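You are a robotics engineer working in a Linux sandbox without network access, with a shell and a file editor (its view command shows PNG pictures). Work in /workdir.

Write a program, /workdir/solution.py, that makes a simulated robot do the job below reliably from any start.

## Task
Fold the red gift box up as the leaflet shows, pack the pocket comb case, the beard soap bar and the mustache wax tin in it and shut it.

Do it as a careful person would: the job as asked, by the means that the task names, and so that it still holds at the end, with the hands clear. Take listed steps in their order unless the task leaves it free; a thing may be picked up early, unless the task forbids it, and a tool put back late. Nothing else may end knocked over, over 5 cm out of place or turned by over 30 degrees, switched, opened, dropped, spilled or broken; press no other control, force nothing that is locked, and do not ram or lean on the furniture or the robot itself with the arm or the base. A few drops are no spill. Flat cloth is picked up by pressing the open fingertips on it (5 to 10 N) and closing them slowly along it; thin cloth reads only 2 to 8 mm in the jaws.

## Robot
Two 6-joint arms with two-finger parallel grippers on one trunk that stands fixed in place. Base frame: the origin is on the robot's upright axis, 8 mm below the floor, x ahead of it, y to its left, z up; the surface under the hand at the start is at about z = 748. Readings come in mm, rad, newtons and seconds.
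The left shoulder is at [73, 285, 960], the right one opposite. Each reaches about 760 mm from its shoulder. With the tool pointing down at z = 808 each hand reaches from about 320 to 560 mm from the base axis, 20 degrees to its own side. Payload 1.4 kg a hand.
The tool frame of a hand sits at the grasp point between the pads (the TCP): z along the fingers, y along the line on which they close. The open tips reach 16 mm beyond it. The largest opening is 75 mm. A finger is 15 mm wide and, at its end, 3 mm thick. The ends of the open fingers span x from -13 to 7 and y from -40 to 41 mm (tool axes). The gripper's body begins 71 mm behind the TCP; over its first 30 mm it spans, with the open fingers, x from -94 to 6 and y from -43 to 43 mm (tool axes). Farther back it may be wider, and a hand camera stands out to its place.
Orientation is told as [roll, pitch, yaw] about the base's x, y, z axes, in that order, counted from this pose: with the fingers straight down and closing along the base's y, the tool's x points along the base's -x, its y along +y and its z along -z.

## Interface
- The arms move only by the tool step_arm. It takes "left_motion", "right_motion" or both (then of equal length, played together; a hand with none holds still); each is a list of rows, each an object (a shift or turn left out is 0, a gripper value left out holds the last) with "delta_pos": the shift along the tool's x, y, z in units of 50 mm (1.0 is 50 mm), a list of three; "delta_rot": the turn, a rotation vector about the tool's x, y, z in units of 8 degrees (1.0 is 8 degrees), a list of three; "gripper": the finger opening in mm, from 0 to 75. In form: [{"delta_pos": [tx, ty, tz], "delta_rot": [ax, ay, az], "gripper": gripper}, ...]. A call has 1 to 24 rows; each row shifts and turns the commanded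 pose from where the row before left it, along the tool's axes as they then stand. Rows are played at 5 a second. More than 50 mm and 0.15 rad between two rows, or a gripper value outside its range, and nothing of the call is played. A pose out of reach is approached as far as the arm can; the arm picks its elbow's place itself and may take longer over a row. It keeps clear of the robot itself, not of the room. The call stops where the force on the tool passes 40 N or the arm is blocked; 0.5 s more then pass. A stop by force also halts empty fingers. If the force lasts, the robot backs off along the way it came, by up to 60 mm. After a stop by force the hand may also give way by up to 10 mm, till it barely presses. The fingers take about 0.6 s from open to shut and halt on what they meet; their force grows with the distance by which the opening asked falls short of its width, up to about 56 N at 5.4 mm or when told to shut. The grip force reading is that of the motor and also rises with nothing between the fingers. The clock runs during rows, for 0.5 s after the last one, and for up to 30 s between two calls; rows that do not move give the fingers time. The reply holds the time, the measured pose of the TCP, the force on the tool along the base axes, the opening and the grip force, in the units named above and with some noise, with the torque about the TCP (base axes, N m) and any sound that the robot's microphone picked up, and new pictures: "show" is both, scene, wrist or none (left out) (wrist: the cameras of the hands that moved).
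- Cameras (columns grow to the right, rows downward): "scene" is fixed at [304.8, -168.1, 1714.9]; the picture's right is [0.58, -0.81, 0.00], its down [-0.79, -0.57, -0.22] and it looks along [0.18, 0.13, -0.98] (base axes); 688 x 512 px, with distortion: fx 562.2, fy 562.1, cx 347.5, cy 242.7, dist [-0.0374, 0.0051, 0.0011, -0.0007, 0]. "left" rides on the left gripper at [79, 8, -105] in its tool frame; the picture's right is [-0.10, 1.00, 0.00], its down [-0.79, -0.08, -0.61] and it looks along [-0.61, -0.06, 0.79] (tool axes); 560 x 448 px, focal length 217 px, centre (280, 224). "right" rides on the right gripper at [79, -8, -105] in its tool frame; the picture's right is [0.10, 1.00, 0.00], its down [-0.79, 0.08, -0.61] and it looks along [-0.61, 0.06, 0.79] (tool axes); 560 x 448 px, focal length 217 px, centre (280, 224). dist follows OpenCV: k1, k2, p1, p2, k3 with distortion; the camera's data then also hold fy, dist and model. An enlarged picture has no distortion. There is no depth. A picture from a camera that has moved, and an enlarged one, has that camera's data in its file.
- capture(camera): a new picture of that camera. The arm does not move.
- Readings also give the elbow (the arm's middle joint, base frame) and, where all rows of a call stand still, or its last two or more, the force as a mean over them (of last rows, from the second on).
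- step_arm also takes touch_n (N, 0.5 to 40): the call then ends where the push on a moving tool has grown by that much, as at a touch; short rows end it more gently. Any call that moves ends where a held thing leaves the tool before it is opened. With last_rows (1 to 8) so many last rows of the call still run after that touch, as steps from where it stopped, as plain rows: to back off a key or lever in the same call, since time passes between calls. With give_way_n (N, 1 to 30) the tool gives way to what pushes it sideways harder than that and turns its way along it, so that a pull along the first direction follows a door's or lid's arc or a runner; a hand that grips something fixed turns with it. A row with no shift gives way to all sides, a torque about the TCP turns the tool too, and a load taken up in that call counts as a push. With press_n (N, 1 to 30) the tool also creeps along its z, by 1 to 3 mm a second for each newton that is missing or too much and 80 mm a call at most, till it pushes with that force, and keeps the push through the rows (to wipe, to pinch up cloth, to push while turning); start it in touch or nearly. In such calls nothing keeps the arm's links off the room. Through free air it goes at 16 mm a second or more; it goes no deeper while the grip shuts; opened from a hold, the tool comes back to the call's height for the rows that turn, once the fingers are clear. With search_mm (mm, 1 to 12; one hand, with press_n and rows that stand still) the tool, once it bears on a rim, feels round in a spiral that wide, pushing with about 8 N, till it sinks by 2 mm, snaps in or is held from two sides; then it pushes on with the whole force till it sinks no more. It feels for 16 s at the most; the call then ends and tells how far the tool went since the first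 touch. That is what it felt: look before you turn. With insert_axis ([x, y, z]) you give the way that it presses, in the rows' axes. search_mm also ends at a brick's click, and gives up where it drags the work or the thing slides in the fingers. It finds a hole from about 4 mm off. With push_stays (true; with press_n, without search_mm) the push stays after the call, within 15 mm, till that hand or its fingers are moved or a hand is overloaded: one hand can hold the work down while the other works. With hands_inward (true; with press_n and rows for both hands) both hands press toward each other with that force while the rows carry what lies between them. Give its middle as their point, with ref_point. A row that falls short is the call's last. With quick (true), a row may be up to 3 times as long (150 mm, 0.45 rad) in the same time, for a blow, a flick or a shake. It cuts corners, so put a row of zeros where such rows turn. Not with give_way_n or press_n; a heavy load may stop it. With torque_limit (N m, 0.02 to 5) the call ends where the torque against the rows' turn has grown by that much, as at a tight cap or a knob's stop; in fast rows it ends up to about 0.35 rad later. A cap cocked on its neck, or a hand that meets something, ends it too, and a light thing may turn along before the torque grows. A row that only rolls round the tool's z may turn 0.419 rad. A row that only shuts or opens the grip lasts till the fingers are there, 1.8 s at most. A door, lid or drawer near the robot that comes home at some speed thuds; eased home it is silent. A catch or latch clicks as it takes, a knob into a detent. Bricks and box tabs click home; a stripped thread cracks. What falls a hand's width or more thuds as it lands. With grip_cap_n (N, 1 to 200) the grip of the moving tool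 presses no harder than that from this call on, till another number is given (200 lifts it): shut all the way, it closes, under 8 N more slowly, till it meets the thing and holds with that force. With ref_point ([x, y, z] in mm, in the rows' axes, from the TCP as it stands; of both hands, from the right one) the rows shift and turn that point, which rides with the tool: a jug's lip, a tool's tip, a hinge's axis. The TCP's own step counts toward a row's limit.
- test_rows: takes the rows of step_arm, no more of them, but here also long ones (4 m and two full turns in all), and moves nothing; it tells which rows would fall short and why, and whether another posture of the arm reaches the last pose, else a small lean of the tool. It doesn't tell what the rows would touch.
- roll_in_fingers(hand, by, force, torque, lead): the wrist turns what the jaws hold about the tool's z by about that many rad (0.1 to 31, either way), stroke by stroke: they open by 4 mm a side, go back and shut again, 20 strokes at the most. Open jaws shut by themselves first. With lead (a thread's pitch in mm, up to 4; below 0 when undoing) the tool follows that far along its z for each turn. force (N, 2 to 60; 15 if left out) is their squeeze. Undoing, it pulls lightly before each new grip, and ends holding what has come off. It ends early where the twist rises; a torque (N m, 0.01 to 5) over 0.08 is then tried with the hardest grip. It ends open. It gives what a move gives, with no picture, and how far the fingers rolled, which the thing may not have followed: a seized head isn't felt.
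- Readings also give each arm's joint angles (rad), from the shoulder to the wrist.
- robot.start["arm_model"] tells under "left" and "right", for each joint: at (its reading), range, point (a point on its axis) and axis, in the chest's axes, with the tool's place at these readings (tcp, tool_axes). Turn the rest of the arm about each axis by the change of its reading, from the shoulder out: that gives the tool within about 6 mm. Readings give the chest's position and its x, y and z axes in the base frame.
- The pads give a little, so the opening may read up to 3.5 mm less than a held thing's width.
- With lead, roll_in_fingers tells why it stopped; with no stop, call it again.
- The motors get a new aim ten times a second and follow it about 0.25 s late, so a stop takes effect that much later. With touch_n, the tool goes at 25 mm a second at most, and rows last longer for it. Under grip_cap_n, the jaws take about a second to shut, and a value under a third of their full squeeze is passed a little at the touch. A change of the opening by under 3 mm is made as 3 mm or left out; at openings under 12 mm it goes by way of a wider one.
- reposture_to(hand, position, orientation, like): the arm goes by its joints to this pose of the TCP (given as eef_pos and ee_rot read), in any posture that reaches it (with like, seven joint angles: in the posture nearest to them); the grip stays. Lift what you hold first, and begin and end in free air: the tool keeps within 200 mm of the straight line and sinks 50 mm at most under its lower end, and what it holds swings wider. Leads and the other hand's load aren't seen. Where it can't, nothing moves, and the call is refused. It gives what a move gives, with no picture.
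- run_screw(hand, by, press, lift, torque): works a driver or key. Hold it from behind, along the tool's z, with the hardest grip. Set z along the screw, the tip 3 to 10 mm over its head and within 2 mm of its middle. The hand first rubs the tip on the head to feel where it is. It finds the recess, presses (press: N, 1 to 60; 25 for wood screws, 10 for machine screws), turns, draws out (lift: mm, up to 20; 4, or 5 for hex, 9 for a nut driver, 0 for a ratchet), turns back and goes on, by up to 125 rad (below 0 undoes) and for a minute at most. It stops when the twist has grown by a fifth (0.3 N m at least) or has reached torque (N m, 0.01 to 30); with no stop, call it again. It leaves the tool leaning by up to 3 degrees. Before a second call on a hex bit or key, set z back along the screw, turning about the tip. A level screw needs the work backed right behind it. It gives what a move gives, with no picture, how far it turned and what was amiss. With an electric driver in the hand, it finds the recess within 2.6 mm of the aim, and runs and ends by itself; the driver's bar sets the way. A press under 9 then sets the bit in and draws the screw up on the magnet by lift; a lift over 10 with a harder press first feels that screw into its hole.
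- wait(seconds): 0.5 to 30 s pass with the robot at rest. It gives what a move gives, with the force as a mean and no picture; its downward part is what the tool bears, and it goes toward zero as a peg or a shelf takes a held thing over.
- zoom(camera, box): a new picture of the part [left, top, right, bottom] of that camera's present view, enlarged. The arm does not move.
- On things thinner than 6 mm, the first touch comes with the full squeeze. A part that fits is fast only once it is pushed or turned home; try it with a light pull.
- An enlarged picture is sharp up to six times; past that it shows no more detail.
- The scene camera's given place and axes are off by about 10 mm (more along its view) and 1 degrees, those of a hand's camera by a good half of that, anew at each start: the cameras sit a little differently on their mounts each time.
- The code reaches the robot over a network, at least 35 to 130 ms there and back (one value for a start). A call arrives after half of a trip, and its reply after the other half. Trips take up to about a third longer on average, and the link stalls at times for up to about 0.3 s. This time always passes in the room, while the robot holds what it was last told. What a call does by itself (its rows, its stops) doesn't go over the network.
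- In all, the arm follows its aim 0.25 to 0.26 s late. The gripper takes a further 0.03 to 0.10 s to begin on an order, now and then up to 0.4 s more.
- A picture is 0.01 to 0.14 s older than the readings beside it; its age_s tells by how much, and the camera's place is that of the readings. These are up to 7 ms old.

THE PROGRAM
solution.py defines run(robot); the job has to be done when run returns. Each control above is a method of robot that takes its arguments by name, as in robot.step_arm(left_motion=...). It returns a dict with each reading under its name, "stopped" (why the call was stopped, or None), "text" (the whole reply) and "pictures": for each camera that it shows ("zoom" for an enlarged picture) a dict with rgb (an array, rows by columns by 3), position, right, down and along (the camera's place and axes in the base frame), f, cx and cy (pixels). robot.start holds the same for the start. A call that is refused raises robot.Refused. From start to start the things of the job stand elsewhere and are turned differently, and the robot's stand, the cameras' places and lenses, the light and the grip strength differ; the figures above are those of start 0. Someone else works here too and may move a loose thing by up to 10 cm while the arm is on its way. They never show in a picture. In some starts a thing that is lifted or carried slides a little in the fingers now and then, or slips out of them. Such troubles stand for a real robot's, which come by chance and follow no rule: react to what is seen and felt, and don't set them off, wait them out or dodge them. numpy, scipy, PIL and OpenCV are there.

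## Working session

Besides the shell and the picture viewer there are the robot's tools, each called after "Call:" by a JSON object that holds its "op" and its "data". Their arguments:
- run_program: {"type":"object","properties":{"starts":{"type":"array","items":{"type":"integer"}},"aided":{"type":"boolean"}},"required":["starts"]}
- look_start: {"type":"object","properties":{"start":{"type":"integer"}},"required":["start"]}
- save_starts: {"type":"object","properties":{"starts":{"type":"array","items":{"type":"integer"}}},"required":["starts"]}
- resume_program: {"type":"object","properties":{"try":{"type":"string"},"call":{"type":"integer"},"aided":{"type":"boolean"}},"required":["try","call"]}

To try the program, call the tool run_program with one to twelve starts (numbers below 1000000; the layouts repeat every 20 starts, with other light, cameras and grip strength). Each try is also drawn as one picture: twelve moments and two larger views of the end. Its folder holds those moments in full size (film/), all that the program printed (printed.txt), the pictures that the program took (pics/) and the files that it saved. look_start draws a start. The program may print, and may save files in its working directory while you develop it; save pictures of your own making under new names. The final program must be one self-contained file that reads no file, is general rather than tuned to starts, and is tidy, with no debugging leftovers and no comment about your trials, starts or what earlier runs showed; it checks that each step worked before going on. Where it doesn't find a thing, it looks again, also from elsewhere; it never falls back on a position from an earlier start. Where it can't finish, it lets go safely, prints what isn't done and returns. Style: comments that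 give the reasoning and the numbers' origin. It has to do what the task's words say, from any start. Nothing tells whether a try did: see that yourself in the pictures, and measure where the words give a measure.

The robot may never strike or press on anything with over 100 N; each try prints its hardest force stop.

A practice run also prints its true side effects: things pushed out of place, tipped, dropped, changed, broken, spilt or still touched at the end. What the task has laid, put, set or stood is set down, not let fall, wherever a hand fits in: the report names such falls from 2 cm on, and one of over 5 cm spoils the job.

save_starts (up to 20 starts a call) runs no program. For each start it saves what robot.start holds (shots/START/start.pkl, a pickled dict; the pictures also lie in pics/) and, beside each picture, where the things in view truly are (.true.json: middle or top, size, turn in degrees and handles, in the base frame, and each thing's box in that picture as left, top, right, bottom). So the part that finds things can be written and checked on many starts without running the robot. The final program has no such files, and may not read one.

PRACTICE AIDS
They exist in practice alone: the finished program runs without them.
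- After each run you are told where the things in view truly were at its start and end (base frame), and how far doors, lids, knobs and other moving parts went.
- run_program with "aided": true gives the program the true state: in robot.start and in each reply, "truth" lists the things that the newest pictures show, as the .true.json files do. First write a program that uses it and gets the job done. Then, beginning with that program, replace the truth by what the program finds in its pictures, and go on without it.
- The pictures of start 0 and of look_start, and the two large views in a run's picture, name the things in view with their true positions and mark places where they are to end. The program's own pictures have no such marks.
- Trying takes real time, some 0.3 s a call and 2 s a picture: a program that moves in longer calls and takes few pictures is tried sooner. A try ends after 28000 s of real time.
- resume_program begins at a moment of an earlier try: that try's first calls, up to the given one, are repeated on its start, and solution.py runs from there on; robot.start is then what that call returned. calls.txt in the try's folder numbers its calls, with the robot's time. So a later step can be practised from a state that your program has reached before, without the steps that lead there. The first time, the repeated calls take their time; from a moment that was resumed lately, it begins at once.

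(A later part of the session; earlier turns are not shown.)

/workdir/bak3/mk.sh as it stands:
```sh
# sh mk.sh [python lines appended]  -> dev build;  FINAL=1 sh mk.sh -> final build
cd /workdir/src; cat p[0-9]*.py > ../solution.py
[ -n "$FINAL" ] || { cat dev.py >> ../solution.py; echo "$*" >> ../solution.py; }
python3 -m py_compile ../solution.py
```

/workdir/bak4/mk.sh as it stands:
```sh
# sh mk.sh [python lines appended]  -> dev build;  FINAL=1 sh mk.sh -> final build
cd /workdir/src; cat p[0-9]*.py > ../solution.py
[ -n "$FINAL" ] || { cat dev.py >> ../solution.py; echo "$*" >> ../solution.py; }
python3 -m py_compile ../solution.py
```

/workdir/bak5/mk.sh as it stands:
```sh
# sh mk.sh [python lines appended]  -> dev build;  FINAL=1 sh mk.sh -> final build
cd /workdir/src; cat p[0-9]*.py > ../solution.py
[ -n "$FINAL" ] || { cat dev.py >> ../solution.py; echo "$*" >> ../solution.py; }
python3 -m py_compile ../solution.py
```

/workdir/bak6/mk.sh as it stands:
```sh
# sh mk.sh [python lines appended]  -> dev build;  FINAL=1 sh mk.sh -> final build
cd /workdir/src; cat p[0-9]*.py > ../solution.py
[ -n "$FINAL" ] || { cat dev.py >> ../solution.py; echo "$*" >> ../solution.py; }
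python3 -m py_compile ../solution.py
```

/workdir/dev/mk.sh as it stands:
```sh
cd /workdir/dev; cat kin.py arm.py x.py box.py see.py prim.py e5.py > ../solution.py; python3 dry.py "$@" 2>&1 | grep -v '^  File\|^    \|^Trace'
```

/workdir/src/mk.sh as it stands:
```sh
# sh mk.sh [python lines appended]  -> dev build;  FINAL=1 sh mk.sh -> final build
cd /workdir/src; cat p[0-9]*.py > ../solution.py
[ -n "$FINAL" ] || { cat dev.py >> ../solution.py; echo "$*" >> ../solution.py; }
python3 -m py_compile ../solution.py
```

Call:
{"op": "run_program", "data": {"starts": [198,214,160,163,215,168]}}

```text
start 198: the program ran to its end; ended at 230 s after 163 calls; force stops 0; side effects: none; picture: runs/160_start198/film.png
truly, at the start (base frame, mm): red gift box middle [250.0, -29.0, 731.0], turned -68.0 degrees; pocket comb case middle [489.0, -248.0, 738.0], turned 133.0 degrees; red gift box inside top [254.0, -27.0, 732.0], turned -68.0 degrees; beard soap bar middle [195.0, -217.0, 741.0], turned -118.0 degrees; mustache wax tin middle [349.0, 313.0, 739.0], turned 2.0 degrees; red gift box right inner wall middle [317.0, -196.0, 731.0], turned to 0.0 degrees (shut 90.0, open 0.0); red gift box left back ear middle [287.0, 105.0, 731.0], turned to 0.0 degrees (shut 90.0, open 0.0); red gift box left outer wall middle [207.0, 80.0, 731.0], turned to -0.0 degrees (shut 90.0, open 0.0); red gift box right wall top middle [306.0, -167.0, 731.0], turned to 0.0 degrees (shut 90.0, open 0.0); red gift box left wall top middle [195.0, 109.0, 731.0], turned to -0.0 degrees (shut 90.0, open 0.0); red gift box left inner wall middle [183.0, 138.0, 731.0], turned to 0.0 degrees (shut 90.0, open 0.0); red gift box right outer wall middle [294.0, -138.0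, 731.0], turned to -0.0 degrees (shut 90.0, open 0.0); red gift box back wall middle [329.0, 3.0, 731.0], turned to -0.0 degrees (shut 90.0, open 0.0); red gift box left lid wing middle [371.0, 129.0, 731.0], turned to 0.0 degrees (shut 90.0, open 0.0); red gift box right front ear middle [214.0, -163.0, 731.0], turned to -0.0 degrees (shut 90.0, open 0.0); red gift box right back ear middle [369.0, -101.0, 731.0], turned to 0.0 degrees (shut 90.0, open 0.0)
truly, at the end (base frame, mm): red gift box middle [276.0, -81.0, 731.0], turned -54.0 degrees; pocket comb case middle [421.0, -364.0, 738.0], turned 163.0 degrees; red gift box inside top [279.0, -79.0, 732.0], turned -54.0 degrees; beard soap bar middle [291.0, -360.0, 740.0], turned -88.0 degrees; mustache wax tin middle [412.0, 359.0, 739.0], turned 2.0 degrees; red gift box right front ear middle [273.0, -219.0, 731.0], turned to -0.0 degrees (shut 90.0, open 0.0); red gift box right inner wall middle [381.0, -227.0, 731.0], turned to -0.0 degrees (shut 90.0, open 0.0); red gift box right wall top middle [363.0, -202.0, 731.0], turned to -0.0 degrees (shut 90.0, open 0.0); red gift box right outer wall middle [345.0, -176.0, 731.0], turned to -0.0 degrees (shut 90.0, open 0.0); red gift box left lid wing middle [355.0, 101.0, 731.0], turned to 0.0 degrees (shut 90.0, open 0.0); red gift box front wall middle [207.0, -130.0, 731.0], turned to -0.1 degrees (shut 90.0, open 0.0); red gift box right back ear middle [408.0, -122.0, 731.0], turned to 0.0 degrees (shut 90.0, open 0.0); red gift box left back ear middle [279.0, 58.0, 731.0], turned to 0.0 degrees (shut 90.0, open 0.0); red gift box left inner wall middle [171.0, 65.0, 731.0], turned to -0.0 degrees (shut 90.0, open 0.0); red gift box back wall middle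 [345.0, -31.0, 731.0], turned to 0.0 degrees (shut 90.0, open 0.0); red gift box left wall top middle [189.0, 40.0, 731.0], turned to -0.0 degrees (shut 90.0, open 0.0)
truly, parts that move: red gift box right inner wall turns from 90 (shut) to 0 (open) degrees: 0 at the start, 0 to 0 on the way, -0 at the end; red gift box left back ear turns from 90 (shut) to 0 (open) degrees: 0 at the start, 0 to 0 on the way, 0 at the end; red gift box left outer wall turns from 90 (shut) to 0 (open) degrees: -0 at the start, -0 to -0 on the way, 0 at the end; red gift box right wall top turns from 90 (shut) to 0 (open) degrees: 0 at the start, 0 to 0 on the way, -0 at the end; red gift box left wall top turns from 90 (shut) to 0 (open) degrees: -0 at the start, -0 to -0 on the way, -0 at the end; red gift box left inner wall turns from 90 (shut) to 0 (open) degrees: 0 at the start, 0 to 0 on the way, -0 at the end; red gift box right outer wall turns from 90 (shut) to 0 (open) degrees: -0 at the start, -0 to -0 on the way, -0 at the end; red gift box back wall turns from 90 (shut) to 0 (open) degrees: -0 at the start, -0 to -0 on the way, 0 at the end

start 214: the program ran to its end; ended at 188 s after 122 calls; force stops 0; side effects: none; picture: runs/160_start214/film.png
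truly, at the start (base frame, mm): red gift box middle [298.0, -159.0, 737.0], turned -97.0 degrees; pocket comb case middle [478.0, -444.0, 744.0], turned 73.0 degrees; red gift box inside top [302.0, -159.0, 738.0], turned -97.0 degrees; beard soap bar middle [292.0, -422.0, 746.0], turned 68.0 degrees; mustache wax tin middle [326.0, 195.0, 745.0], turned -111.0 degrees; red gift box left wall top middle [315.0, -11.0, 737.0], turned to 0.0 degrees (shut 90.0, open 0.0); red gift box left inner wall middle [318.0, 19.0, 737.0], turned to 0.0 degrees (shut 90.0, open 0.0); red gift box left outer wall middle [311.0, -42.0, 737.0], turned to -0.0 degrees (shut 90.0, open 0.0); red gift box left front ear middle [228.0, -40.0, 737.0], turned to -0.0 degrees (shut 90.0, open 0.0); red gift box left back ear middle [393.0, -59.0, 737.0], turned to 0.0 degrees (shut 90.0, open 0.0); red gift box front wall middle [214.0, -149.0, 737.0], turned to 0.0 degrees (shut 90.0, open 0.0); red gift box right outer wall middle [285.0, -276.0, 737.0], turned to -0.0 degrees (shut 90.0, open 0.0); red gift box right wall top middle [281.0, -307.0, 737.0], turned to 0.0 degrees (shut 90.0, open 0.0); red gift box right inner wall middle [278.0, -338.0, 737.0], turned to 0.0 degrees (shut 90.0, open 0.0); red gift box right front ear middle [203.0, -259.0, 737.0], turned to -0.0 degrees (shut 90.0, open 0.0); red gift box back wall middle [383.0, -169.0, 737.0], turned to -0.0 degrees (shut 90.0, open 0.0)
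truly, at the end (base frame, mm): red gift box middle [298.0, -159.0, 737.0], turned -97.0 degrees; pocket comb case middle [478.0, -444.0, 744.0], turned 73.0 degrees; red gift box inside top [302.0, -159.0, 738.0], turned -97.0 degrees; mustache wax tin middle [415.0, 364.0, 745.0], turned -80.0 degrees; red gift box right outer wall middle [285.0, -276.0, 737.0], turned to -0.0 degrees (shut 90.0, open 0.0); red gift box right wall top middle [281.0, -307.0, 737.0], turned to 0.0 degrees (shut 90.0, open 0.0); red gift box right back ear middle [368.0, -278.0, 737.0], turned to 0.0 degrees (shut 90.0, open 0.0); red gift box right inner wall middle [278.0, -338.0, 737.0], turned to 0.0 degrees (shut 90.0, open 0.0); red gift box right front ear middle [203.0, -259.0, 737.0], turned to -0.0 degrees (shut 90.0, open 0.0); red gift box back wall middle [383.0, -169.0, 737.0], turned to -0.0 degrees (shut 90.0, open 0.0); red gift box right lid wing middle [456.0, -279.0, 737.0], turned to 0.0 degrees (shut 90.0, open 0.0); red gift box front wall middle [214.0, -149.0, 737.0], turned to 0.0 degrees (shut 90.0, open 0.0); red gift box lid middle [466.0, -178.0, 737.0], turned to -0.0 degrees (shut 90.0, open 0.0); red gift box left back ear middle [393.0, -59.0, 737.0], turned to 0.0 degrees (shut 90.0, open 0.0); red gift box left outer wall middle [311.0, -42.0, 737.0], turned to -0.0 degrees (shut 90.0, open 0.0); red gift box tuck flap middle [546.0, -187.0, 737.0], turned to -0.0 degrees (shut 90.0, open 0.0)
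truly, parts that move: red gift box left wall top turns from 90 (shut) to 0 (open) degrees: 0 at the start, 0 to 0 on the way, 0 at the end; red gift box left inner wall turns from 90 (shut) to 0 (open) degrees: 0 at the start, 0 to 0 on the way, 0 at the end; red gift box left outer wall turns from 90 (shut) to 0 (open) degrees: -0 at the start, -0 to -0 on the way, -0 at the end; red gift box left front ear turns from 90 (shut) to 0 (open) degrees: -0 at the start, -0 to -0 on the way, -0 at the end; red gift box left back ear turns from 90 (shut) to 0 (open) degrees: 0 at the start, 0 to 0 on the way, 0 at the end; red gift box front wall turns from 90 (shut) to 0 (open) degrees: 0 at the start, 0 to 0 on the way, 0 at the end; red gift box right outer wall turns from 90 (shut) to 0 (open) degrees: -0 at the start, -0 to -0 on the way, -0 at the end; red gift box right wall top turns from 90 (shut) to 0 (open) degrees: 0 at the start, 0 to 0 on the way, 0 at the end

start 160: the program ran to its end; ended at 166 s after 121 calls; force stops 0; side effects: none; picture: runs/160_start160/film.png
truly, at the start (base frame, mm): red gift box middle [396.0, -114.0, 737.0], turned -63.0 degrees; pocket comb case middle [626.0, -272.0, 744.0], turned -112.0 degrees; red gift box inside top [400.0, -112.0, 738.0], turned -63.0 degrees; beard soap bar middle [349.0, -385.0, 745.0], turned 56.0 degrees; mustache wax tin middle [573.0, 156.0, 745.0], turned 122.0 degrees; red gift box left inner wall middle [316.0, 47.0, 737.0], turned to 0.0 degrees (shut 90.0, open 0.0); red gift box left wall top middle [330.0, 19.0, 737.0], turned to 0.0 degrees (shut 90.0, open 0.0); red gift box left outer wall middle [344.0, -9.0, 737.0], turned to -0.0 degrees (shut 90.0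, open 0.0); red gift box left front ear middle [272.0, -52.0, 737.0], turned to -0.0 degrees (shut 90.0, open 0.0); red gift box left back ear middle [421.0, 22.0, 737.0], turned to 0.0 degrees (shut 90.0, open 0.0); red gift box front wall middle [320.0, -152.0, 737.0], turned to 0.0 degrees (shut 90.0, open 0.0); red gift box right front ear middle [371.0, -250.0, 737.0], turned to -0.0 degrees (shut 90.0, open 0.0); red gift box left lid wing middle [503.0, 53.0, 737.0], turned to 0.0 degrees (shut 90.0, open 0.0); red gift box back wall middle [472.0, -76.0, 737.0], turned to -0.0 degrees (shut 90.0, open 0.0); red gift box right outer wall middle [448.0, -219.0, 737.0], turned to -0.0 degrees (shut 90.0, open 0.0); red gift box right wall top middle [462.0, -247.0, 737.0], turned to 0.0 degrees (shut 90.0, open 0.0)
truly, at the end (base frame, mm): red gift box middle [396.0, -114.0, 737.0], turned -63.0 degrees; pocket comb case middle [482.0, -381.0, 744.0], turned -142.0 degrees; red gift box inside top [400.0, -112.0, 738.0], turned -63.0 degrees; beard soap bar middle [349.0, -385.0, 745.0], turned 56.0 degrees; mustache wax tin middle [423.0, 357.0, 745.0], turned 153.0 degrees; red gift box right front ear middle [371.0, -250.0, 737.0], turned to -0.0 degrees (shut 90.0, open 0.0); red gift box front wall middle [320.0, -152.0, 737.0], turned to 0.0 degrees (shut 90.0, open 0.0); red gift box right outer wall middle [448.0, -219.0, 737.0], turned to -0.0 degrees (shut 90.0, open 0.0); red gift box right wall top middle [462.0, -247.0, 737.0], turned to 0.0 degrees (shut 90.0, open 0.0); red gift box right inner wall middle [476.0, -275.0, 737.0], turned to 0.0 degrees (shut 90.0, open 0.0); red gift box left inner wall middle [316.0, 47.0, 737.0], turned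 to 0.0 degrees (shut 90.0, open 0.0); red gift box right back ear middle [520.0, -176.0, 737.0], turned to 0.0 degrees (shut 90.0, open 0.0); red gift box left front ear middle [272.0, -52.0, 737.0], turned to -0.0 degrees (shut 90.0, open 0.0); red gift box left wall top middle [330.0, 19.0, 737.0], turned to 0.0 degrees (shut 90.0, open 0.0); red gift box back wall middle [472.0, -76.0, 737.0], turned to -0.0 degrees (shut 90.0, open 0.0); red gift box left back ear middle [421.0, 22.0, 737.0], turned to 0.0 degrees (shut 90.0, open 0.0)
truly, parts that move: red gift box left inner wall turns from 90 (shut) to 0 (open) degrees: 0 at the start, 0 to 0 on the way, 0 at the end; red gift box left wall top turns from 90 (shut) to 0 (open) degrees: 0 at the start, 0 to 0 on the way, 0 at the end; red gift box left outer wall turns from 90 (shut) to 0 (open) degrees: -0 at the start, -0 to -0 on the way, -0 at the end; red gift box left front ear turns from 90 (shut) to 0 (open) degrees: -0 at the start, -0 to -0 on the way, -0 at the end; red gift box left back ear turns from 90 (shut) to 0 (open) degrees: 0 at the start, 0 to 0 on the way, 0 at the end; red gift box front wall turns from 90 (shut) to 0 (open) degrees: 0 at the start, 0 to 0 on the way, 0 at the end; red gift box right front ear turns from 90 (shut) to 0 (open) degrees: -0 at the start, -0 to -0 on the way, -0 at the end; red gift box left lid wing turns from 90 (shut) to 0 (open) degrees: 0 at the start, 0 to 0 on the way, 0 at the end

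start 163: the program ran to its end; ended at 230 s after 164 calls; force stops 0; side effects: none; picture: runs/160_start163/film.png
truly, at the start (base frame, mm): red gift box middle [444.0, 45.0, 739.0], turned 85.0 degrees; pocket comb case middle [342.0, -272.0, 746.0], turned 20.0 degrees; red gift box inside top [440.0, 46.0, 740.0], turned 85.0 degrees; beard soap bar middle [234.0, -167.0, 747.0], turned -73.0 degrees; mustache wax tin middle [283.0, 230.0, 747.0], turned 34.0 degrees; red gift box right back ear middle [371.0, 163.0, 739.0], turned to 0.0 degrees (shut 90.0, open 0.0); red gift box right lid wing middle [283.0, 162.0, 739.0], turned to 0.0 degrees (shut 90.0, open 0.0); red gift box right outer wall middle [455.0, 162.0, 739.0], turned to -0.0 degrees (shut 90.0, open 0.0); red gift box right wall top middle [458.0, 193.0, 739.0], turned to 0.0 degrees (shut 90.0, open 0.0); red gift box back wall middle [359.0, 53.0, 739.0], turned to -0.0 degrees (shut 90.0, open 0.0); red gift box right inner wall middle [460.0, 224.0, 739.0], turned to 0.0 degrees (shut 90.0, open 0.0); red gift box lid middle [276.0, 61.0, 739.0], turned to -0.0 degrees (shut 90.0, open 0.0); red gift box left back ear middle [351.0, -57.0, 739.0], turned to 0.0 degrees (shut 90.0, open 0.0); red gift box left lid wing middle [265.0, -41.0, 739.0], turned to 0.0 degrees (shut 90.0, open 0.0); red gift box right front ear middle [537.0, 148.0, 739.0], turned to -0.0 degrees (shut 90.0, open 0.0); red gift box tuck flap middle [195.0, 68.0, 739.0], turned to -0.0 degrees (shut 90.0, open 0.0)
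truly, at the end (base frame, mm): red gift box middle [444.0, 45.0, 739.0], turned 85.0 degrees; pocket comb case middle [409.0, -366.0, 746.0], turned 20.0 degrees; red gift box inside top [440.0, 46.0, 740.0], turned 85.0 degrees; beard soap bar middle [286.0, -385.0, 747.0], turned -73.0 degrees; mustache wax tin middle [415.0, 359.0, 747.0], turned 65.0 degrees; red gift box right lid wing middle [283.0, 162.0, 739.0], turned to 0.0 degrees (shut 90.0, open 0.0); red gift box right back ear middle [371.0, 163.0, 739.0], turned to 0.0 degrees (shut 90.0, open 0.0); red gift box right inner wall middle [460.0, 224.0, 739.0], turned to 0.0 degrees (shut 90.0, open 0.0); red gift box right wall top middle [458.0, 193.0, 739.0], turned to 0.0 degrees (shut 90.0, open 0.0); red gift box right outer wall middle [455.0, 162.0, 739.0], turned to -0.0 degrees (shut 90.0, open 0.0); red gift box left inner wall middle [428.0, -134.0, 739.0], turned to 0.0 degrees (shut 90.0, open 0.0); red gift box lid middle [276.0, 61.0, 739.0], turned to -0.0 degrees (shut 90.0, open 0.0); red gift box left wall top middle [430.0, -103.0, 739.0], turned to 0.0 degrees (shut 90.0, open 0.0); red gift box back wall middle [359.0, 53.0, 739.0], turned to -0.0 degrees (shut 90.0, open 0.0); red gift box left back ear middle [351.0, -57.0, 739.0], turned to 0.0 degrees (shut 90.0, open 0.0); red gift box tuck flap middle [195.0, 68.0, 739.0], turned to -0.0 degrees (shut 90.0, open 0.0)
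truly, parts that move: red gift box right back ear turns from 90 (shut) to 0 (open) degrees: 0 at the start, 0 to 0 on the way, 0 at the end; red gift box right lid wing turns from 90 (shut) to 0 (open) degrees: 0 at the start, 0 to 0 on the way, 0 at the end; red gift box right outer wall turns from 90 (shut) to 0 (open) degrees: -0 at the start, -0 to -0 on the way, -0 at the end; red gift box right wall top turns from 90 (shut) to 0 (open) degrees: 0 at the start, 0 to 0 on the way, 0 at the end; red gift box back wall turns from 90 (shut) to 0 (open) degrees: -0 at the start, -0 to -0 on the way, -0 at the end; red gift box right inner wall turns from 90 (shut) to 0 (open) degrees: 0 at the start, 0 to 0 on the way, 0 at the end; red gift box lid turns from 90 (shut) to 0 (open) degrees: -0 at the start, -0 to -0 on the way, -0 at the end; red gift box left back ear turns from 90 (shut) to 0 (open) degrees: 0 at the start, 0 to 0 on the way, 0 at the end

start 215: the program ran to its end; ended at 242 s after 177 calls; force stops 0; side effects: none; picture: runs/160_start215/film.png
truly, at the start (base frame, mm): red gift box middle [421.0, 48.0, 734.0], turned 8.0 degrees; pocket comb case middle [533.0, -148.0, 741.0], turned 154.0 degrees; red gift box inside top [420.0, 52.0, 735.0], turned 8.0 degrees; beard soap bar middle [408.0, -253.0, 742.0], turned -169.0 degrees; mustache wax tin middle [220.0, 203.0, 742.0], turned 91.0 degrees; red gift box left lid wing middle [296.0, 203.0, 734.0], turned to 0.0 degrees (shut 90.0, open 0.0); red gift box lid middle [397.0, 215.0, 734.0], turned to -0.0 degrees (shut 90.0, open 0.0); red gift box back wall middle [409.0, 132.0, 734.0], turned to -0.0 degrees (shut 90.0, open 0.0); red gift box left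 back ear middle [300.0, 115.0, 734.0], turned to 0.0 degrees (shut 90.0, open 0.0); red gift box tuck flap middle [386.0, 295.0, 734.0], turned to -0.0 degrees (shut 90.0, open 0.0); red gift box right lid wing middle [498.0, 231.0, 734.0], turned to 0.0 degrees (shut 90.0, open 0.0); red gift box left outer wall middle [304.0, 32.0, 734.0], turned to -0.0 degrees (shut 90.0, open 0.0); red gift box right back ear middle [519.0, 146.0, 734.0], turned to 0.0 degrees (shut 90.0, open 0.0); red gift box left wall top middle [273.0, 27.0, 734.0], turned to 0.0 degrees (shut 90.0, open 0.0); red gift box left front ear middle [323.0, -50.0, 734.0], turned to -0.0 degrees (shut 90.0, open 0.0); red gift box left inner wall middle [243.0, 23.0, 734.0], turned to 0.0 degrees (shut 90.0, open 0.0)
truly, at the end (base frame, mm): red gift box middle [428.0, 48.0, 734.0], turned 2.0 degrees; pocket comb case middle [507.0, -380.0, 741.0], turned 94.0 degrees; red gift box inside top [428.0, 52.0, 735.0], turned 2.0 degrees; beard soap bar middle [409.0, -359.0, 742.0], turned -170.0 degrees; mustache wax tin middle [391.0, 405.0, 742.0], turned 121.0 degrees; red gift box left lid wing middle [321.0, 215.0, 734.0], turned to 0.0 degrees (shut 90.0, open 0.0); red gift box tuck flap middle [419.0, 298.0, 734.0], turned to 0.0 degrees (shut 90.0, open 0.0); red gift box lid middle [422.0, 217.0, 734.0], turned to 0.0 degrees (shut 90.0, open 0.0); red gift box left back ear middle [315.0, 128.0, 734.0], turned to 0.0 degrees (shut 90.0, open 0.0); red gift box back wall middle [425.0, 133.0, 734.0], turned to -0.0 degrees (shut 90.0, open 0.0); red gift box right lid wing middle [524.0, 223.0, 734.0], turned to 0.0 degrees (shut 90.0, open 0.0); red gift box left front ear middle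 [321.0, -39.0, 734.0], turned to 0.0 degrees (shut 90.0, open 0.0); red gift box left outer wall middle [311.0, 44.0, 734.0], turned to 0.0 degrees (shut 90.0, open 0.0); red gift box left wall top middle [280.0, 43.0, 734.0], turned to -0.0 degrees (shut 90.0, open 0.0); red gift box left inner wall middle [249.0, 42.0, 734.0], turned to -0.0 degrees (shut 90.0, open 0.0); red gift box front wall middle [432.0, -36.0, 734.0], turned to 0.0 degrees (shut 90.0, open 0.0)
truly, parts that move: red gift box left lid wing turns from 90 (shut) to 0 (open) degrees: 0 at the start, 0 to 0 on the way, 0 at the end; red gift box lid turns from 90 (shut) to 0 (open) degrees: -0 at the start, -0 to -0 on the way, 0 at the end; red gift box back wall turns from 90 (shut) to 0 (open) degrees: -0 at the start, -0 to -0 on the way, -0 at the end; red gift box left back ear turns from 90 (shut) to 0 (open) degrees: 0 at the start, 0 to 0 on the way, 0 at the end; red gift box tuck flap turns from 90 (shut) to 0 (open) degrees: -0 at the start, -0 to -0 on the way, 0 at the end; red gift box right lid wing turns from 90 (shut) to 0 (open) degrees: 0 at the start, 0 to 0 on the way, 0 at the end; red gift box left outer wall turns from 90 (shut) to 0 (open) degrees: -0 at the start, -0 to -0 on the way, 0 at the end; red gift box right back ear turns from 90 (shut) to 0 (open) degrees: 0 at the start, 0 to 0 on the way, 0 at the end

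start 168: the program ran to its end; ended at 132 s after 111 calls; force stops 0; side effects: none; picture: runs/160_start168/film.png
truly, at the start (base frame, mm): red gift box middle [429.0, -61.0, 751.0], turned -110.0 degrees; pocket comb case middle [557.0, -470.0, 758.0], turned -111.0 degrees; red gift box inside top [433.0, -62.0, 752.0], turned -110.0 degrees; beard soap bar middle [263.0, -482.0, 759.0], turned 108.0 degrees; mustache wax tin middle [470.0, 219.0, 759.0], turned 149.0 degrees; red gift box right inner wall middle [369.0, -230.0, 751.0], turned to 0.0 degrees (shut 90.0, open 0.0); red gift box right wall top middle [379.0, -201.0, 751.0], turned to 0.0 degrees (shut 90.0, open 0.0); red gift box right front ear middle [313.0, -137.0, 751.0], turned to -0.0 degrees (shut 90.0, open 0.0); red gift box right outer wall middle [390.0, -172.0, 751.0], turned to -0.0 degrees (shut 90.0, open 0.0); red gift box right back ear middle [470.0, -193.0, 751.0], turned to 0.0 degrees (shut 90.0, open 0.0); red gift box front wall middle [349.0, -33.0, 751.0], turned to 0.0 degrees (shut 90.0, open 0.0); red gift box right lid wing middle [555.0, -214.0, 751.0], turned to 0.0 degrees (shut 90.0, open 0.0); red gift box back wall middle [509.0, -90.0, 751.0], turned to -0.0 degrees (shut 90.0, open 0.0); red gift box left front ear middle [387.0, 71.0, 751.0], turned to -0.0 degrees (shut 90.0, open 0.0); red gift box lid middle [588.0, -118.0, 751.0], turned to -0.0 degrees (shut 90.0, open 0.0); red gift box left inner wall middle [489.0, 108.0, 751.0], turned to 0.0 degrees (shut 90.0, open 0.0)
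truly, at the end (base frame, mm): red gift box middle [429.0, -61.0, 751.0], turned -110.0 degrees; pocket comb case middle [557.0, -470.0, 758.0], turned -111.0 degrees; red gift box inside top [433.0, -62.0, 752.0], turned -110.0 degrees; beard soap bar middle [263.0, -482.0, 759.0], turned 108.0 degrees; mustache wax tin middle [420.0, 362.0, 759.0], turned 180.0 degrees; red gift box right inner wall middle [369.0, -230.0, 751.0], turned to 0.0 degrees (shut 90.0, open 0.0); red gift box right wall top middle [379.0, -201.0, 751.0], turned to 0.0 degrees (shut 90.0, open 0.0); red gift box right outer wall middle [390.0, -172.0, 751.0], turned to -0.0 degrees (shut 90.0, open 0.0); red gift box right front ear middle [313.0, -137.0, 751.0], turned to -0.0 degrees (shut 90.0, open 0.0); red gift box right back ear middle [470.0, -193.0, 751.0], turned to 0.0 degrees (shut 90.0, open 0.0); red gift box left front ear middle [387.0, 71.0, 751.0], turned to -0.0 degrees (shut 90.0, open 0.0); red gift box left inner wall middle [489.0, 108.0, 751.0], turned to 0.0 degrees (shut 90.0, open 0.0); red gift box right lid wing middle [555.0, -214.0, 751.0], turned to 0.0 degrees (shut 90.0, open 0.0); red gift box front wall middle [349.0, -33.0, 751.0], turned to 0.0 degrees (shut 90.0, open 0.0); red gift box left wall top middle [479.0, 79.0, 751.0], turned to 0.0 degrees (shut 90.0, open 0.0); red gift box back wall middle [509.0, -90.0, 751.0], turned to -0.0 degrees (shut 90.0, open 0.0)
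truly, parts that move: red gift box right inner wall turns from 90 (shut) to 0 (open) degrees: 0 at the start, 0 to 0 on the way, 0 at the end; red gift box right wall top turns from 90 (shut) to 0 (open) degrees: 0 at the start, 0 to 0 on the way, 0 at the end; red gift box right front ear turns from 90 (shut) to 0 (open) degrees: -0 at the start, -0 to -0 on the way, -0 at the end; red gift box right outer wall turns from 90 (shut) to 0 (open) degrees: -0 at the start, -0 to -0 on the way, -0 at the end; red gift box right back ear turns from 90 (shut) to 0 (open) degrees: 0 at the start, 0 to 0 on the way, 0 at the end; red gift box front wall turns from 90 (shut) to 0 (open) degrees: 0 at the start, 0 to 0 on the way, 0 at the end; red gift box right lid wing turns from 90 (shut) to 0 (open) degrees: 0 at the start, 0 to 0 on the way, 0 at the end; red gift box back wall turns from 90 (shut) to 0 (open) degrees: -0 at the start, -0 to -0 on the way, -0 at the end
```

```bash
cd /workdir/src; FINAL=1 sh mk.sh; for d in ../runs/160_*; do echo "== $d"; cut -c1-150 $d/o.txt; done
```

```text
== ../runs/160_start160
cal 40 box [ 392.2 -110.6  737.8] -63 gauge None leaflet [704.9 -75.  -98.8]
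-- calibrate 40
81 put_aside c
115 put_aside w
-- clear_table 119
real 111 s
== ../runs/160_start163
cal 40 box [448.2  49.8 737.6] 85 gauge None leaflet [580.6  82.3 -86.6]
-- calibrate 40
78 put_aside c
114 put_aside w
move the soap bar aside: the soap bar had to be drawn within reach
128 put_aside s
157 put_aside s
-- clear_table 161
real 165 s
== ../runs/160_start168
cal 40 box [421.2 -62.6 751.9] -110 gauge None leaflet [ 686.3 -181.  -102.3]
-- calibrate 40
96 put_aside w
-- clear_table 110
real 96 s
== ../runs/160_start198
cal 40 box [254.  -28.5 730.8] -68 gauge None leaflet [605.6   2.7 -87.1]
-- calibrate 40
80 put_aside w
113 put_aside c
move the soap bar aside: the soap bar had to be drawn within reach
132 put_aside s mv[57  4 13]
155 put_aside s
-- clear_table 161
real 164 s
== ../runs/160_start214
cal 40 box [ 299.  -160.1  738.5] -96 gauge None leaflet [ 612.7  -52.1 -100.8]
-- calibrate 40
81 put_aside s Ro=-8
116 put_aside w
-- clear_table 120
real 125 s
== ../runs/160_start215
cal 40 box [417.9  43.9 734.1] 7 gauge None leaflet [647.7  76.7 -85.7]
-- calibrate 40
move the soap bar aside: the soap bar is no longer where it was
68 put_aside s
94 put_aside s
move the wax tin aside: the wax tin had to be drawn within reach
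115 put_aside w mv[ 7  0 -5]
140 put_aside w
170 put_aside c
-- clear_table 174
real 171 s
```

```bash
cd /workdir/src; FINAL=1 sh mk.sh; grep -nE 'pickle|open\(|truth|development' ../solution.py; mkdir -p ../bak9; cp p[0-9]*.py ../bak9/; cp ../solution.py ../bak9/solution_161.py; wc -l ../solution.py; sed -n 1,400p ../solution.py
```

```text
2195 ../solution.py
"""Fold the red mailer box from its flat blank, pack three things in it and shut it.

The order is the leaflet's: long walls up, ears in, side walls up and rolled over the ears,
then (with the things inside) the lid's wings and tuck flap, and the lid.

Three facts shape the method:
 * Card springs back, so every crease is bent well past its final angle and held there.
 * The box is light and slides at under 1 N, so one hand holds it while the other folds.
 * The arms are soft and misread their own pose, so they are first calibrated against the
   blank, and forces are made by aiming beyond the contact by what the joints will give.

After each step the hands draw back, the fold angles are measured in three cameras, and the
step is repeated if it fell short.  Units are mm, degrees and newtons; joint angles are in rad.
"""
import re
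from collections import deque, namedtuple
from contextlib import suppress
from functools import lru_cache

import cv2
import numpy as np
from numpy.linalg import inv, norm
from scipy.optimize import least_squares
from scipy.spatial import ConvexHull, cKDTree
from scipy.spatial.transform import Rotation

HANDS = ('left', 'right')
OTHER = {'left': 'right', 'right': 'left'}


class Trouble(Exception):
    """A step did not go as planned and may be tried again."""


class Failure(Exception):
    """The job cannot be finished."""


# ---------------------------------------------------------------------------- geometry

def rotv(vector):
    """Rotation matrix of a rotation vector (rad)."""
    return cv2.Rodrigues(np.array(vector, float))[0]


def logr(R):
    """Rotation vector (rad) of a rotation matrix."""
    sine = np.array([R[2, 1] - R[1, 2], R[0, 2] - R[2, 0], R[1, 0] - R[0, 1]]) / 2
    cosine = (np.trace(R) - 1) / 2
    if cosine < -.99:
        return Rotation.from_matrix(R).as_rotvec()
    return sine / np.sinc(np.arctan2(norm(sine), cosine) / np.pi)


def rx(angle):
    return rotv([np.radians(angle), 0, 0])


def ry(angle):
    return rotv([0, np.radians(angle), 0])


def rz(angle):
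    return rotv([0, 0, np.radians(angle)])


def cos_sin(angle):
    return np.cos(np.radians(angle)), np.sin(np.radians(angle))


def unit(v):
    return v / (norm(v, axis=-1, keepdims=True) + 1e-9)


def pose(R=np.eye(3), p=(0, 0, 0)):
    T = np.eye(4)
    T[:3, :3], T[:3, 3] = R, p
    return T


def shift(x, y, z):
    return pose(p=(x, y, z))


def level(x, y, z, yaw):
    return pose(rz(yaw), (x, y, z))


def yaw_of(T):
    return np.degrees(np.arctan2(T[1, 0], T[0, 0]))


def apply(T, points):
    return np.asarray(points, float) @ T[:3, :3].T + T[:3, 3]


def nudge(T, step):
    """T moved along and turned about its own axes by step = (3 x mm, 3 x degrees)."""
    return T @ pose(rotv(np.radians(step[3:])), step[:3])


def apart(A, B):
    """Distance (mm) and angle (rad) between two poses."""
    return norm(B[:3, 3] - A[:3, 3]), norm(logr(A[:3, :3].T @ B[:3, :3]))


def alike(A, B, distance, angle):
    return np.less(apart(A, B), (distance, angle)).all()


def between(A, B, part):
    turn = logr(A[:3, :3].T @ B[:3, :3])
    return pose(A[:3, :3] @ rotv(part * turn), A[:3, 3] + part * (B[:3, 3] - A[:3, 3]))


def within(outline, point):
    """How far a point lies inside an outline; below 0 outside it."""
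    return cv2.pointPolygonTest(np.float32(outline), (float(point[0]), float(point[1])), True)


def nearest_rotation(M):
    u, _, vt = np.linalg.svd(M)
    return u @ vt


# ---------------------------------------------------------------------------- the arms

DOWN = np.diag([-1., 1., -1.])      # the tool's axes at zero roll, pitch and yaw
TIP = shift(-1, 0, 15.5)            # from the TCP to the middle of the fingertips
MOTORS = [0, 1, 3, 4, 5, 6]         # the third of the seven joint readings is always zero

# What kind of joints these are, from the shoulder to the wrist: identified by comparing the commands,
# the readings and the hand cameras' true poses.  What differs from one set-up to the next is calibrated.
STIFFNESS = np.array([80, 80, 80, 10, 10, 10.])         # of the servos, N m / rad
LAG = np.radians([.2, .8, .6, .42, .4, .38])            # friction: a motor stops short by this
SAG = np.radians([0, .05, .14, .4, .45, 0])             # bending behind the motor, per N m
HANG = np.radians([0, 0, 0, .1, .12, .15])              # slack taken up by gravity
PLAY = np.radians([.18, .06, .04, .04, .04, .02])       # slack taken up by the last motion
MASSES = (1.47, .98, .47, .4, .6)                       # kg: upper arm to gripper

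Waypoint = namedtuple('Waypoint', 'q force jaws')       # joints, push on the world, opening


def read_pose(reply, hand):
    R = Rotation.from_euler('xyz', reply[hand + '_ee_rot']).as_matrix()
    return pose(R @ DOWN, reply[hand + '_eef_pos'])


class Chain:
    """The nominal kinematics of one arm, by which the robot reads and commands its tool."""

    def __init__(self, model, chest):
        self.home = np.array(model['at'])[MOTORS]
        self.limits = np.array(model['range'])[MOTORS]
        self.points = np.array(model['point'])[MOTORS] + chest
        self.axes = unit(np.array(model['axis'])[MOTORS])
        self.tool = pose(nearest_rotation(np.transpose(model['tool_axes'])), model['tcp'] + chest)

    def frames(self, q):
        """The tool's pose, its Jacobian and a point on each joint's axis."""
        R, p, axes, points = np.eye(3), np.zeros(3), [], []
        for axis, point, angle in zip(self.axes, self.points, q - self.home):
            axes.append(R @ axis)
            points.append(R @ point + p)
            R = R @ rotv(axis * angle)
            p = points[-1] - R @ point
        T, axes, points = pose(R, p) @ self.tool, np.array(axes), np.array(points)
        return T, np.vstack([np.cross(axes, T[:3, 3] - points).T, axes.T]), points

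    def forward(self, q):
        return self.frames(q)[0]

    def inverse(self, T, q, limits=None):
        """Joint angles near q that give the pose T.  At a joint's limit, the place is kept before the turn."""
        low, high = (self.limits if limits is None else limits).T
        weight = np.array([6, 6, 6, 200, 200, 200.])
        for _ in range(60):
            now, J, _ = self.frames(q)
            miss = weight * np.r_[T[:3, 3] - now[:3, 3], logr(T[:3, :3] @ now[:3, :3].T)]
            J = J * weight[:, None]
            step = np.linalg.solve(J.T @ J + 100 * np.eye(6), J.T @ miss)
            J[:, np.where(step < 0, q <= low, q >= high)] = 0
            step = np.linalg.solve(J.T @ J + 100 * np.eye(6), J.T @ miss)
            if norm(step) < 2e-5:
                break
            q = np.clip(q + step * min(1, .4 / np.abs(step).max()), low, high)
        return q


class Arm:
    """One arm as it really is: where its fingertips are, and what to command to put them there."""

    def __init__(self, hand, start):
        self.hand = hand
        self.chain = Chain(start['arm_model'][hand], np.round(start['chest position']))
        self.offsets, self.base = np.zeros(6), np.eye(4)    # errors that the calibration finds
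        self.mount = self.nominal_mount = None              # the hand camera, seen from the tip
        self.way = np.zeros(6)                              # the way each joint last moved, -1..1
        # Command minus reading, per joint, as a linear function of traits(); learnt in free air.
        self.lead = np.c_[np.zeros((6, 2)), LAG]
        self.lead_cov = np.tile(np.diag(np.radians([.5, .05, .12]) ** 2), (6, 1, 1))
        self.before_rows = deque(maxlen=24)                 # what was commanded before each of the last rows
        self.read(start)
        self.first_load = self.gravity(self.q)
        self.rest()

    def read(self, reply):
        self.reading = read_pose(reply, self.hand)
        # The pose is read more finely than the joints, so the joints are taken from it.
        self.q = self.chain.inverse(self.reading, np.array(reply[self.hand + '_joint angles'])[MOTORS])
        self.width = reply[self.hand + '_gripper_width']

    def rest(self):
        """Take the measured state for the commanded one, as the robot does after a stop."""
        self.command, self.sent_jaws = self.reading, self.width
        self.goal = Waypoint(self.q, np.zeros(3), float(np.clip(self.width, 0, 75)))

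    def take_back(self, count):
        """Forget the last rows, which the robot has not played."""
        for _ in range(count):
            self.command, self.sent_jaws, self.goal = self.before_rows.pop()

    def gravity(self, q):
        T, J, points = self.chain.frames(q)
        centres = np.vstack([(points[1:5] + points[2:6]) / 2, apply(T, (-40, 0, -90))])
        torque = np.zeros(6)
        for n, (centre, mass) in enumerate(zip(centres, MASSES), 2):
            lever = centre - points[:n]
            torque[:n] += 9.81e-3 * mass * (J[4, :n] * lever[:, 0] - J[3, :n] * lever[:, 1])
        return torque

    def flex(self, q):
        load = self.gravity(q)
        return SAG * load + HANG * np.tanh(load / .05) - PLAY * self.way

    def traits(self, q):
        return np.c_[np.ones(6), (self.gravity(q) - self.first_load) * [1, 1, 1, 8, 8, 0], self.way]

    def learn(self, before):
        """Kalman update of self.lead for the joints that have just moved freely."""
        traits = self.traits(self.q)
        surprise = self.chain.inverse(self.command, self.q) - self.q - (traits * self.lead).sum(1)
        for j, (f, cov) in enumerate(zip(traits, self.lead_cov)):
            if abs(self.q[j] - before[j]) > .012 and .9 < abs(self.way[j]) < 1.1:
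                cov[0, 0] += np.radians(.05) ** 2
                gain = cov @ f / (f @ cov @ f + np.radians(.2) ** 2)
                self.lead[j] += gain * surprise[j]
                cov -= np.outer(gain, f @ cov)

    def tip(self, q=None):
        """True pose of the fingertips at the joint readings q (the present ones by default)."""
        q = self.q if q is None else q
        return self.base @ self.chain.forward(q + self.offsets + self.flex(q)) @ TIP

    def hides(self, q, camera, points):
        """The share of the points that the arm would hide from a camera; it is about 100 mm thick."""
        T, _, joints = self.chain.frames(q)
        beads = np.linspace(joints, [*joints[1:], T[:3, 3]], 8).reshape(-1, 1, 3) - camera[:3, 3]
        return (norm(np.cross(beads, unit(points - camera[:3, 3])), axis=2) < 50).any(0).mean()

    def error(self):
        return (self.tip() - self.tip(self.goal.q))[:3, 3]

    def solve(self, T, near=None):
        """Joint readings at which the fingertips truly have the pose T.  High above the table the wrist
        may meet its limit; the hand is then allowed to lean by 13 degrees."""
        near = self.chain.home * [1, 1, 1, 1, 1, 0] if near is None else near
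        limits = self.chain.limits + self.offsets[:, None] + [.03, -.03]
        tool = inv(self.base) @ T @ inv(TIP)
        q = self.chain.inverse(tool, near + self.offsets, limits)
        if not alike(self.chain.forward(q), tool, 1.5, .23):
            raise Trouble(f'the {self.hand} hand cannot reach {np.round(T[:3, 3])}')
        return q - self.offsets - self.flex(q - self.offsets)

    def line(self, targets, step, turn):
        """Waypoints along straight lines through the (pose, force, jaws) targets."""
        path, (q, force, jaws), A = [], self.goal, self.tip(self.goal.q)
        for B, end_force, end_jaws in targets:
            end_jaws = jaws if end_jaws is None else end_jaws
            length, angle = apart(A, B)
            count = int(np.ceil(max(1, length / step, angle / turn, norm(end_force - force) / 3.01)))
            for part in np.arange(1, count + 1) / count:
                q = self.solve(between(A, B, part), q)
                path.append(Waypoint(q, force + part * (end_force - force), jaws + part * (end_jaws - jaws)))
            A, force, jaws = B, end_force, end_jaws
        return path

    def arc(self, T, jaws):
        """Waypoints to the pose T that are straight in the joints, for large turns in free air."""
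        end, count = self.solve(T), 1
        while True:
            joints = np.linspace(self.goal.q, end, count + 1)
            poses = [self.chain.forward(q) for q in joints]
            if all(alike(A, B, 38, .115) for A, B in zip(poses, poses[1:])):
                return [Waypoint(q, np.zeros(3), self.goal.jaws if jaws is None else jaws) for q in joints[1:]]
            count += 1 + count // 3

    def row(self, point, last):
        """The step_arm row that leads to a waypoint.  The joints are springs, so a force is made
        by commanding each of them past its place by the torque it needs over its stiffness."""
        self.before_rows.append((self.command, self.sent_jaws, self.goal))
        change = point.q - self.goal.q
        self.way = self.way + (np.sign(change) - self.way) * np.minimum(1, np.abs(change) / .004)
        self.goal = point
        T, J, _ = self.chain.frames(point.q + self.offsets)
        force = self.base[:3, :3].T @ point.force
        give = J.T @ np.r_[force, np.cross(TIP[2, 3] * T[:3, 2], force)] / 1000 / STIFFNESS
        T = self.chain.forward(point.q + (self.traits(point.q) * self.lead).sum(1) + give)
        length, angle = apart(self.command, T)
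        T = between(self.command, T, 1 / max(1, length / 49, angle / .147))     # a row's limits
        delta, self.command = inv(self.command) @ T, T
        row = {'delta_pos': (delta[:3, 3] / 50).tolist(),
               'delta_rot': (logr(delta[:3, :3]) / np.radians(8)).tolist()}
        # The gripper does not make changes of under 3 mm well, so small ones are saved up.
        if abs(point.jaws - self.sent_jaws) >= 3 or (last and point.jaws != self.sent_jaws):
            self.sent_jaws = point.jaws
            row['gripper'] = float(np.clip(point.jaws, 0, 75))
        return row


class Rig:
    """Both arms: plays waypoints on the robot and deals with its stops."""

    def __init__(self, robot):
        self.robot = robot
        self.arms = {hand: Arm(hand, robot.start) for hand in HANDS}
        self.clicks = 0             # tabs heard clicking home
        self.carrying = None        # the held thing's name, and the aim at which it was picked up

    def call(self, control, **arguments):
        try:
            reply = getattr(self.robot, control)(**arguments)
        except self.robot.Refused as refusal:
            raise Failure(f'the robot refused a call: {refusal}') from None
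        for arm in self.arms.values():
            if arm.hand + '_eef_pos' in reply:
                arm.read(reply)
        self.clicks += ''.join(re.findall(r'heard:.*', reply.get('text', ''))).count('click')
        return reply

    def wait(self, seconds):
        self.call('wait', seconds=seconds)

    def play(self, paths, **options):
        """Play waypoints for one or both hands together; the shorter path waits at its end."""
        paths = {hand: path or [self.arms[hand].goal] for hand, path in paths.items()}
        done, total = 0, max(map(len, paths.values()))
        while done < total:
            numbers = range(done, min(total, done + 24))
            rows = {hand + '_motion': [self.arms[hand].row(path[min(n, len(path) - 1)], n >= len(path) - 1)
                                       for n in numbers] for hand, path in paths.items()}
            reply = self.call('step_arm', **rows, **options)
            stop = reply['stopped']
            if stop and 'held thing' in stop and not self.carrying:
                # A flap sliding out from between the fingers ends the call too; that is harmless.
                for hand, arm in self.arms.items():
                    arm.command, arm.sent_jaws = arm.reading, arm.width
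                    paths.setdefault(hand, [arm.goal])
                row = re.search(r'in row (\d+)', reply['text'])
                done += int(row[1]) if row else len(numbers)
                total = max(total, done + 1)
            elif stop:
                for arm in self.arms.values():
                    arm.rest()
                raise Trouble(stop)
            elif short := re.search(r'.*out of reach.*?row (\d+).*', reply['text']):
                # That row is the call's last for both hands, but only the one that fell short is reset.
                for hand in paths:
                    self.arms[hand].take_back(len(numbers) - int(short[1]))
                    if f'{hand} hand out of reach' in reply['text']:
                        self.arms[hand].rest()
                raise Trouble(short[0])
            else:
                done += len(numbers)
        return reply

    def settle(self, hands):
        """Creep up to within 1 mm of the goal by leaning on the joints that friction holds back."""
        for _ in range(4):
            hands = [hand for hand in hands if norm(self.arms[hand].error()) > 1]
            if not hands:
                return
            for arm in map(self.arms.get, hands):
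                short = arm.goal.q - arm.q
                onward = arm.way * np.sign(short) > .5
                way = np.where(onward, arm.way + .7 * short / arm.lead[:, 2], .8 * np.sign(short))
                arm.way = np.where(np.abs(short) < np.radians([.1, .15, .15, .2, .2, .4]), arm.way, np.clip(way, -3, 3))
            self.play({hand: [] for hand in hands})


# ---------------------------------------------------------------------------- the box
# Box frame: origin under the middle of the base, u to the right, v toward the lid, z up.
# The die cut is measured from enlarged pictures of the flat blank; the card is 2 mm thick.
# Only the right half is given.  A fold angle is 0 when flat and 90 in the finished box.

def symmetric(half):
    return half + [(-u, v) for u, v in half[::-1]]


Panel = namedtuple('Panel', 'parent hinge axis outline')
```

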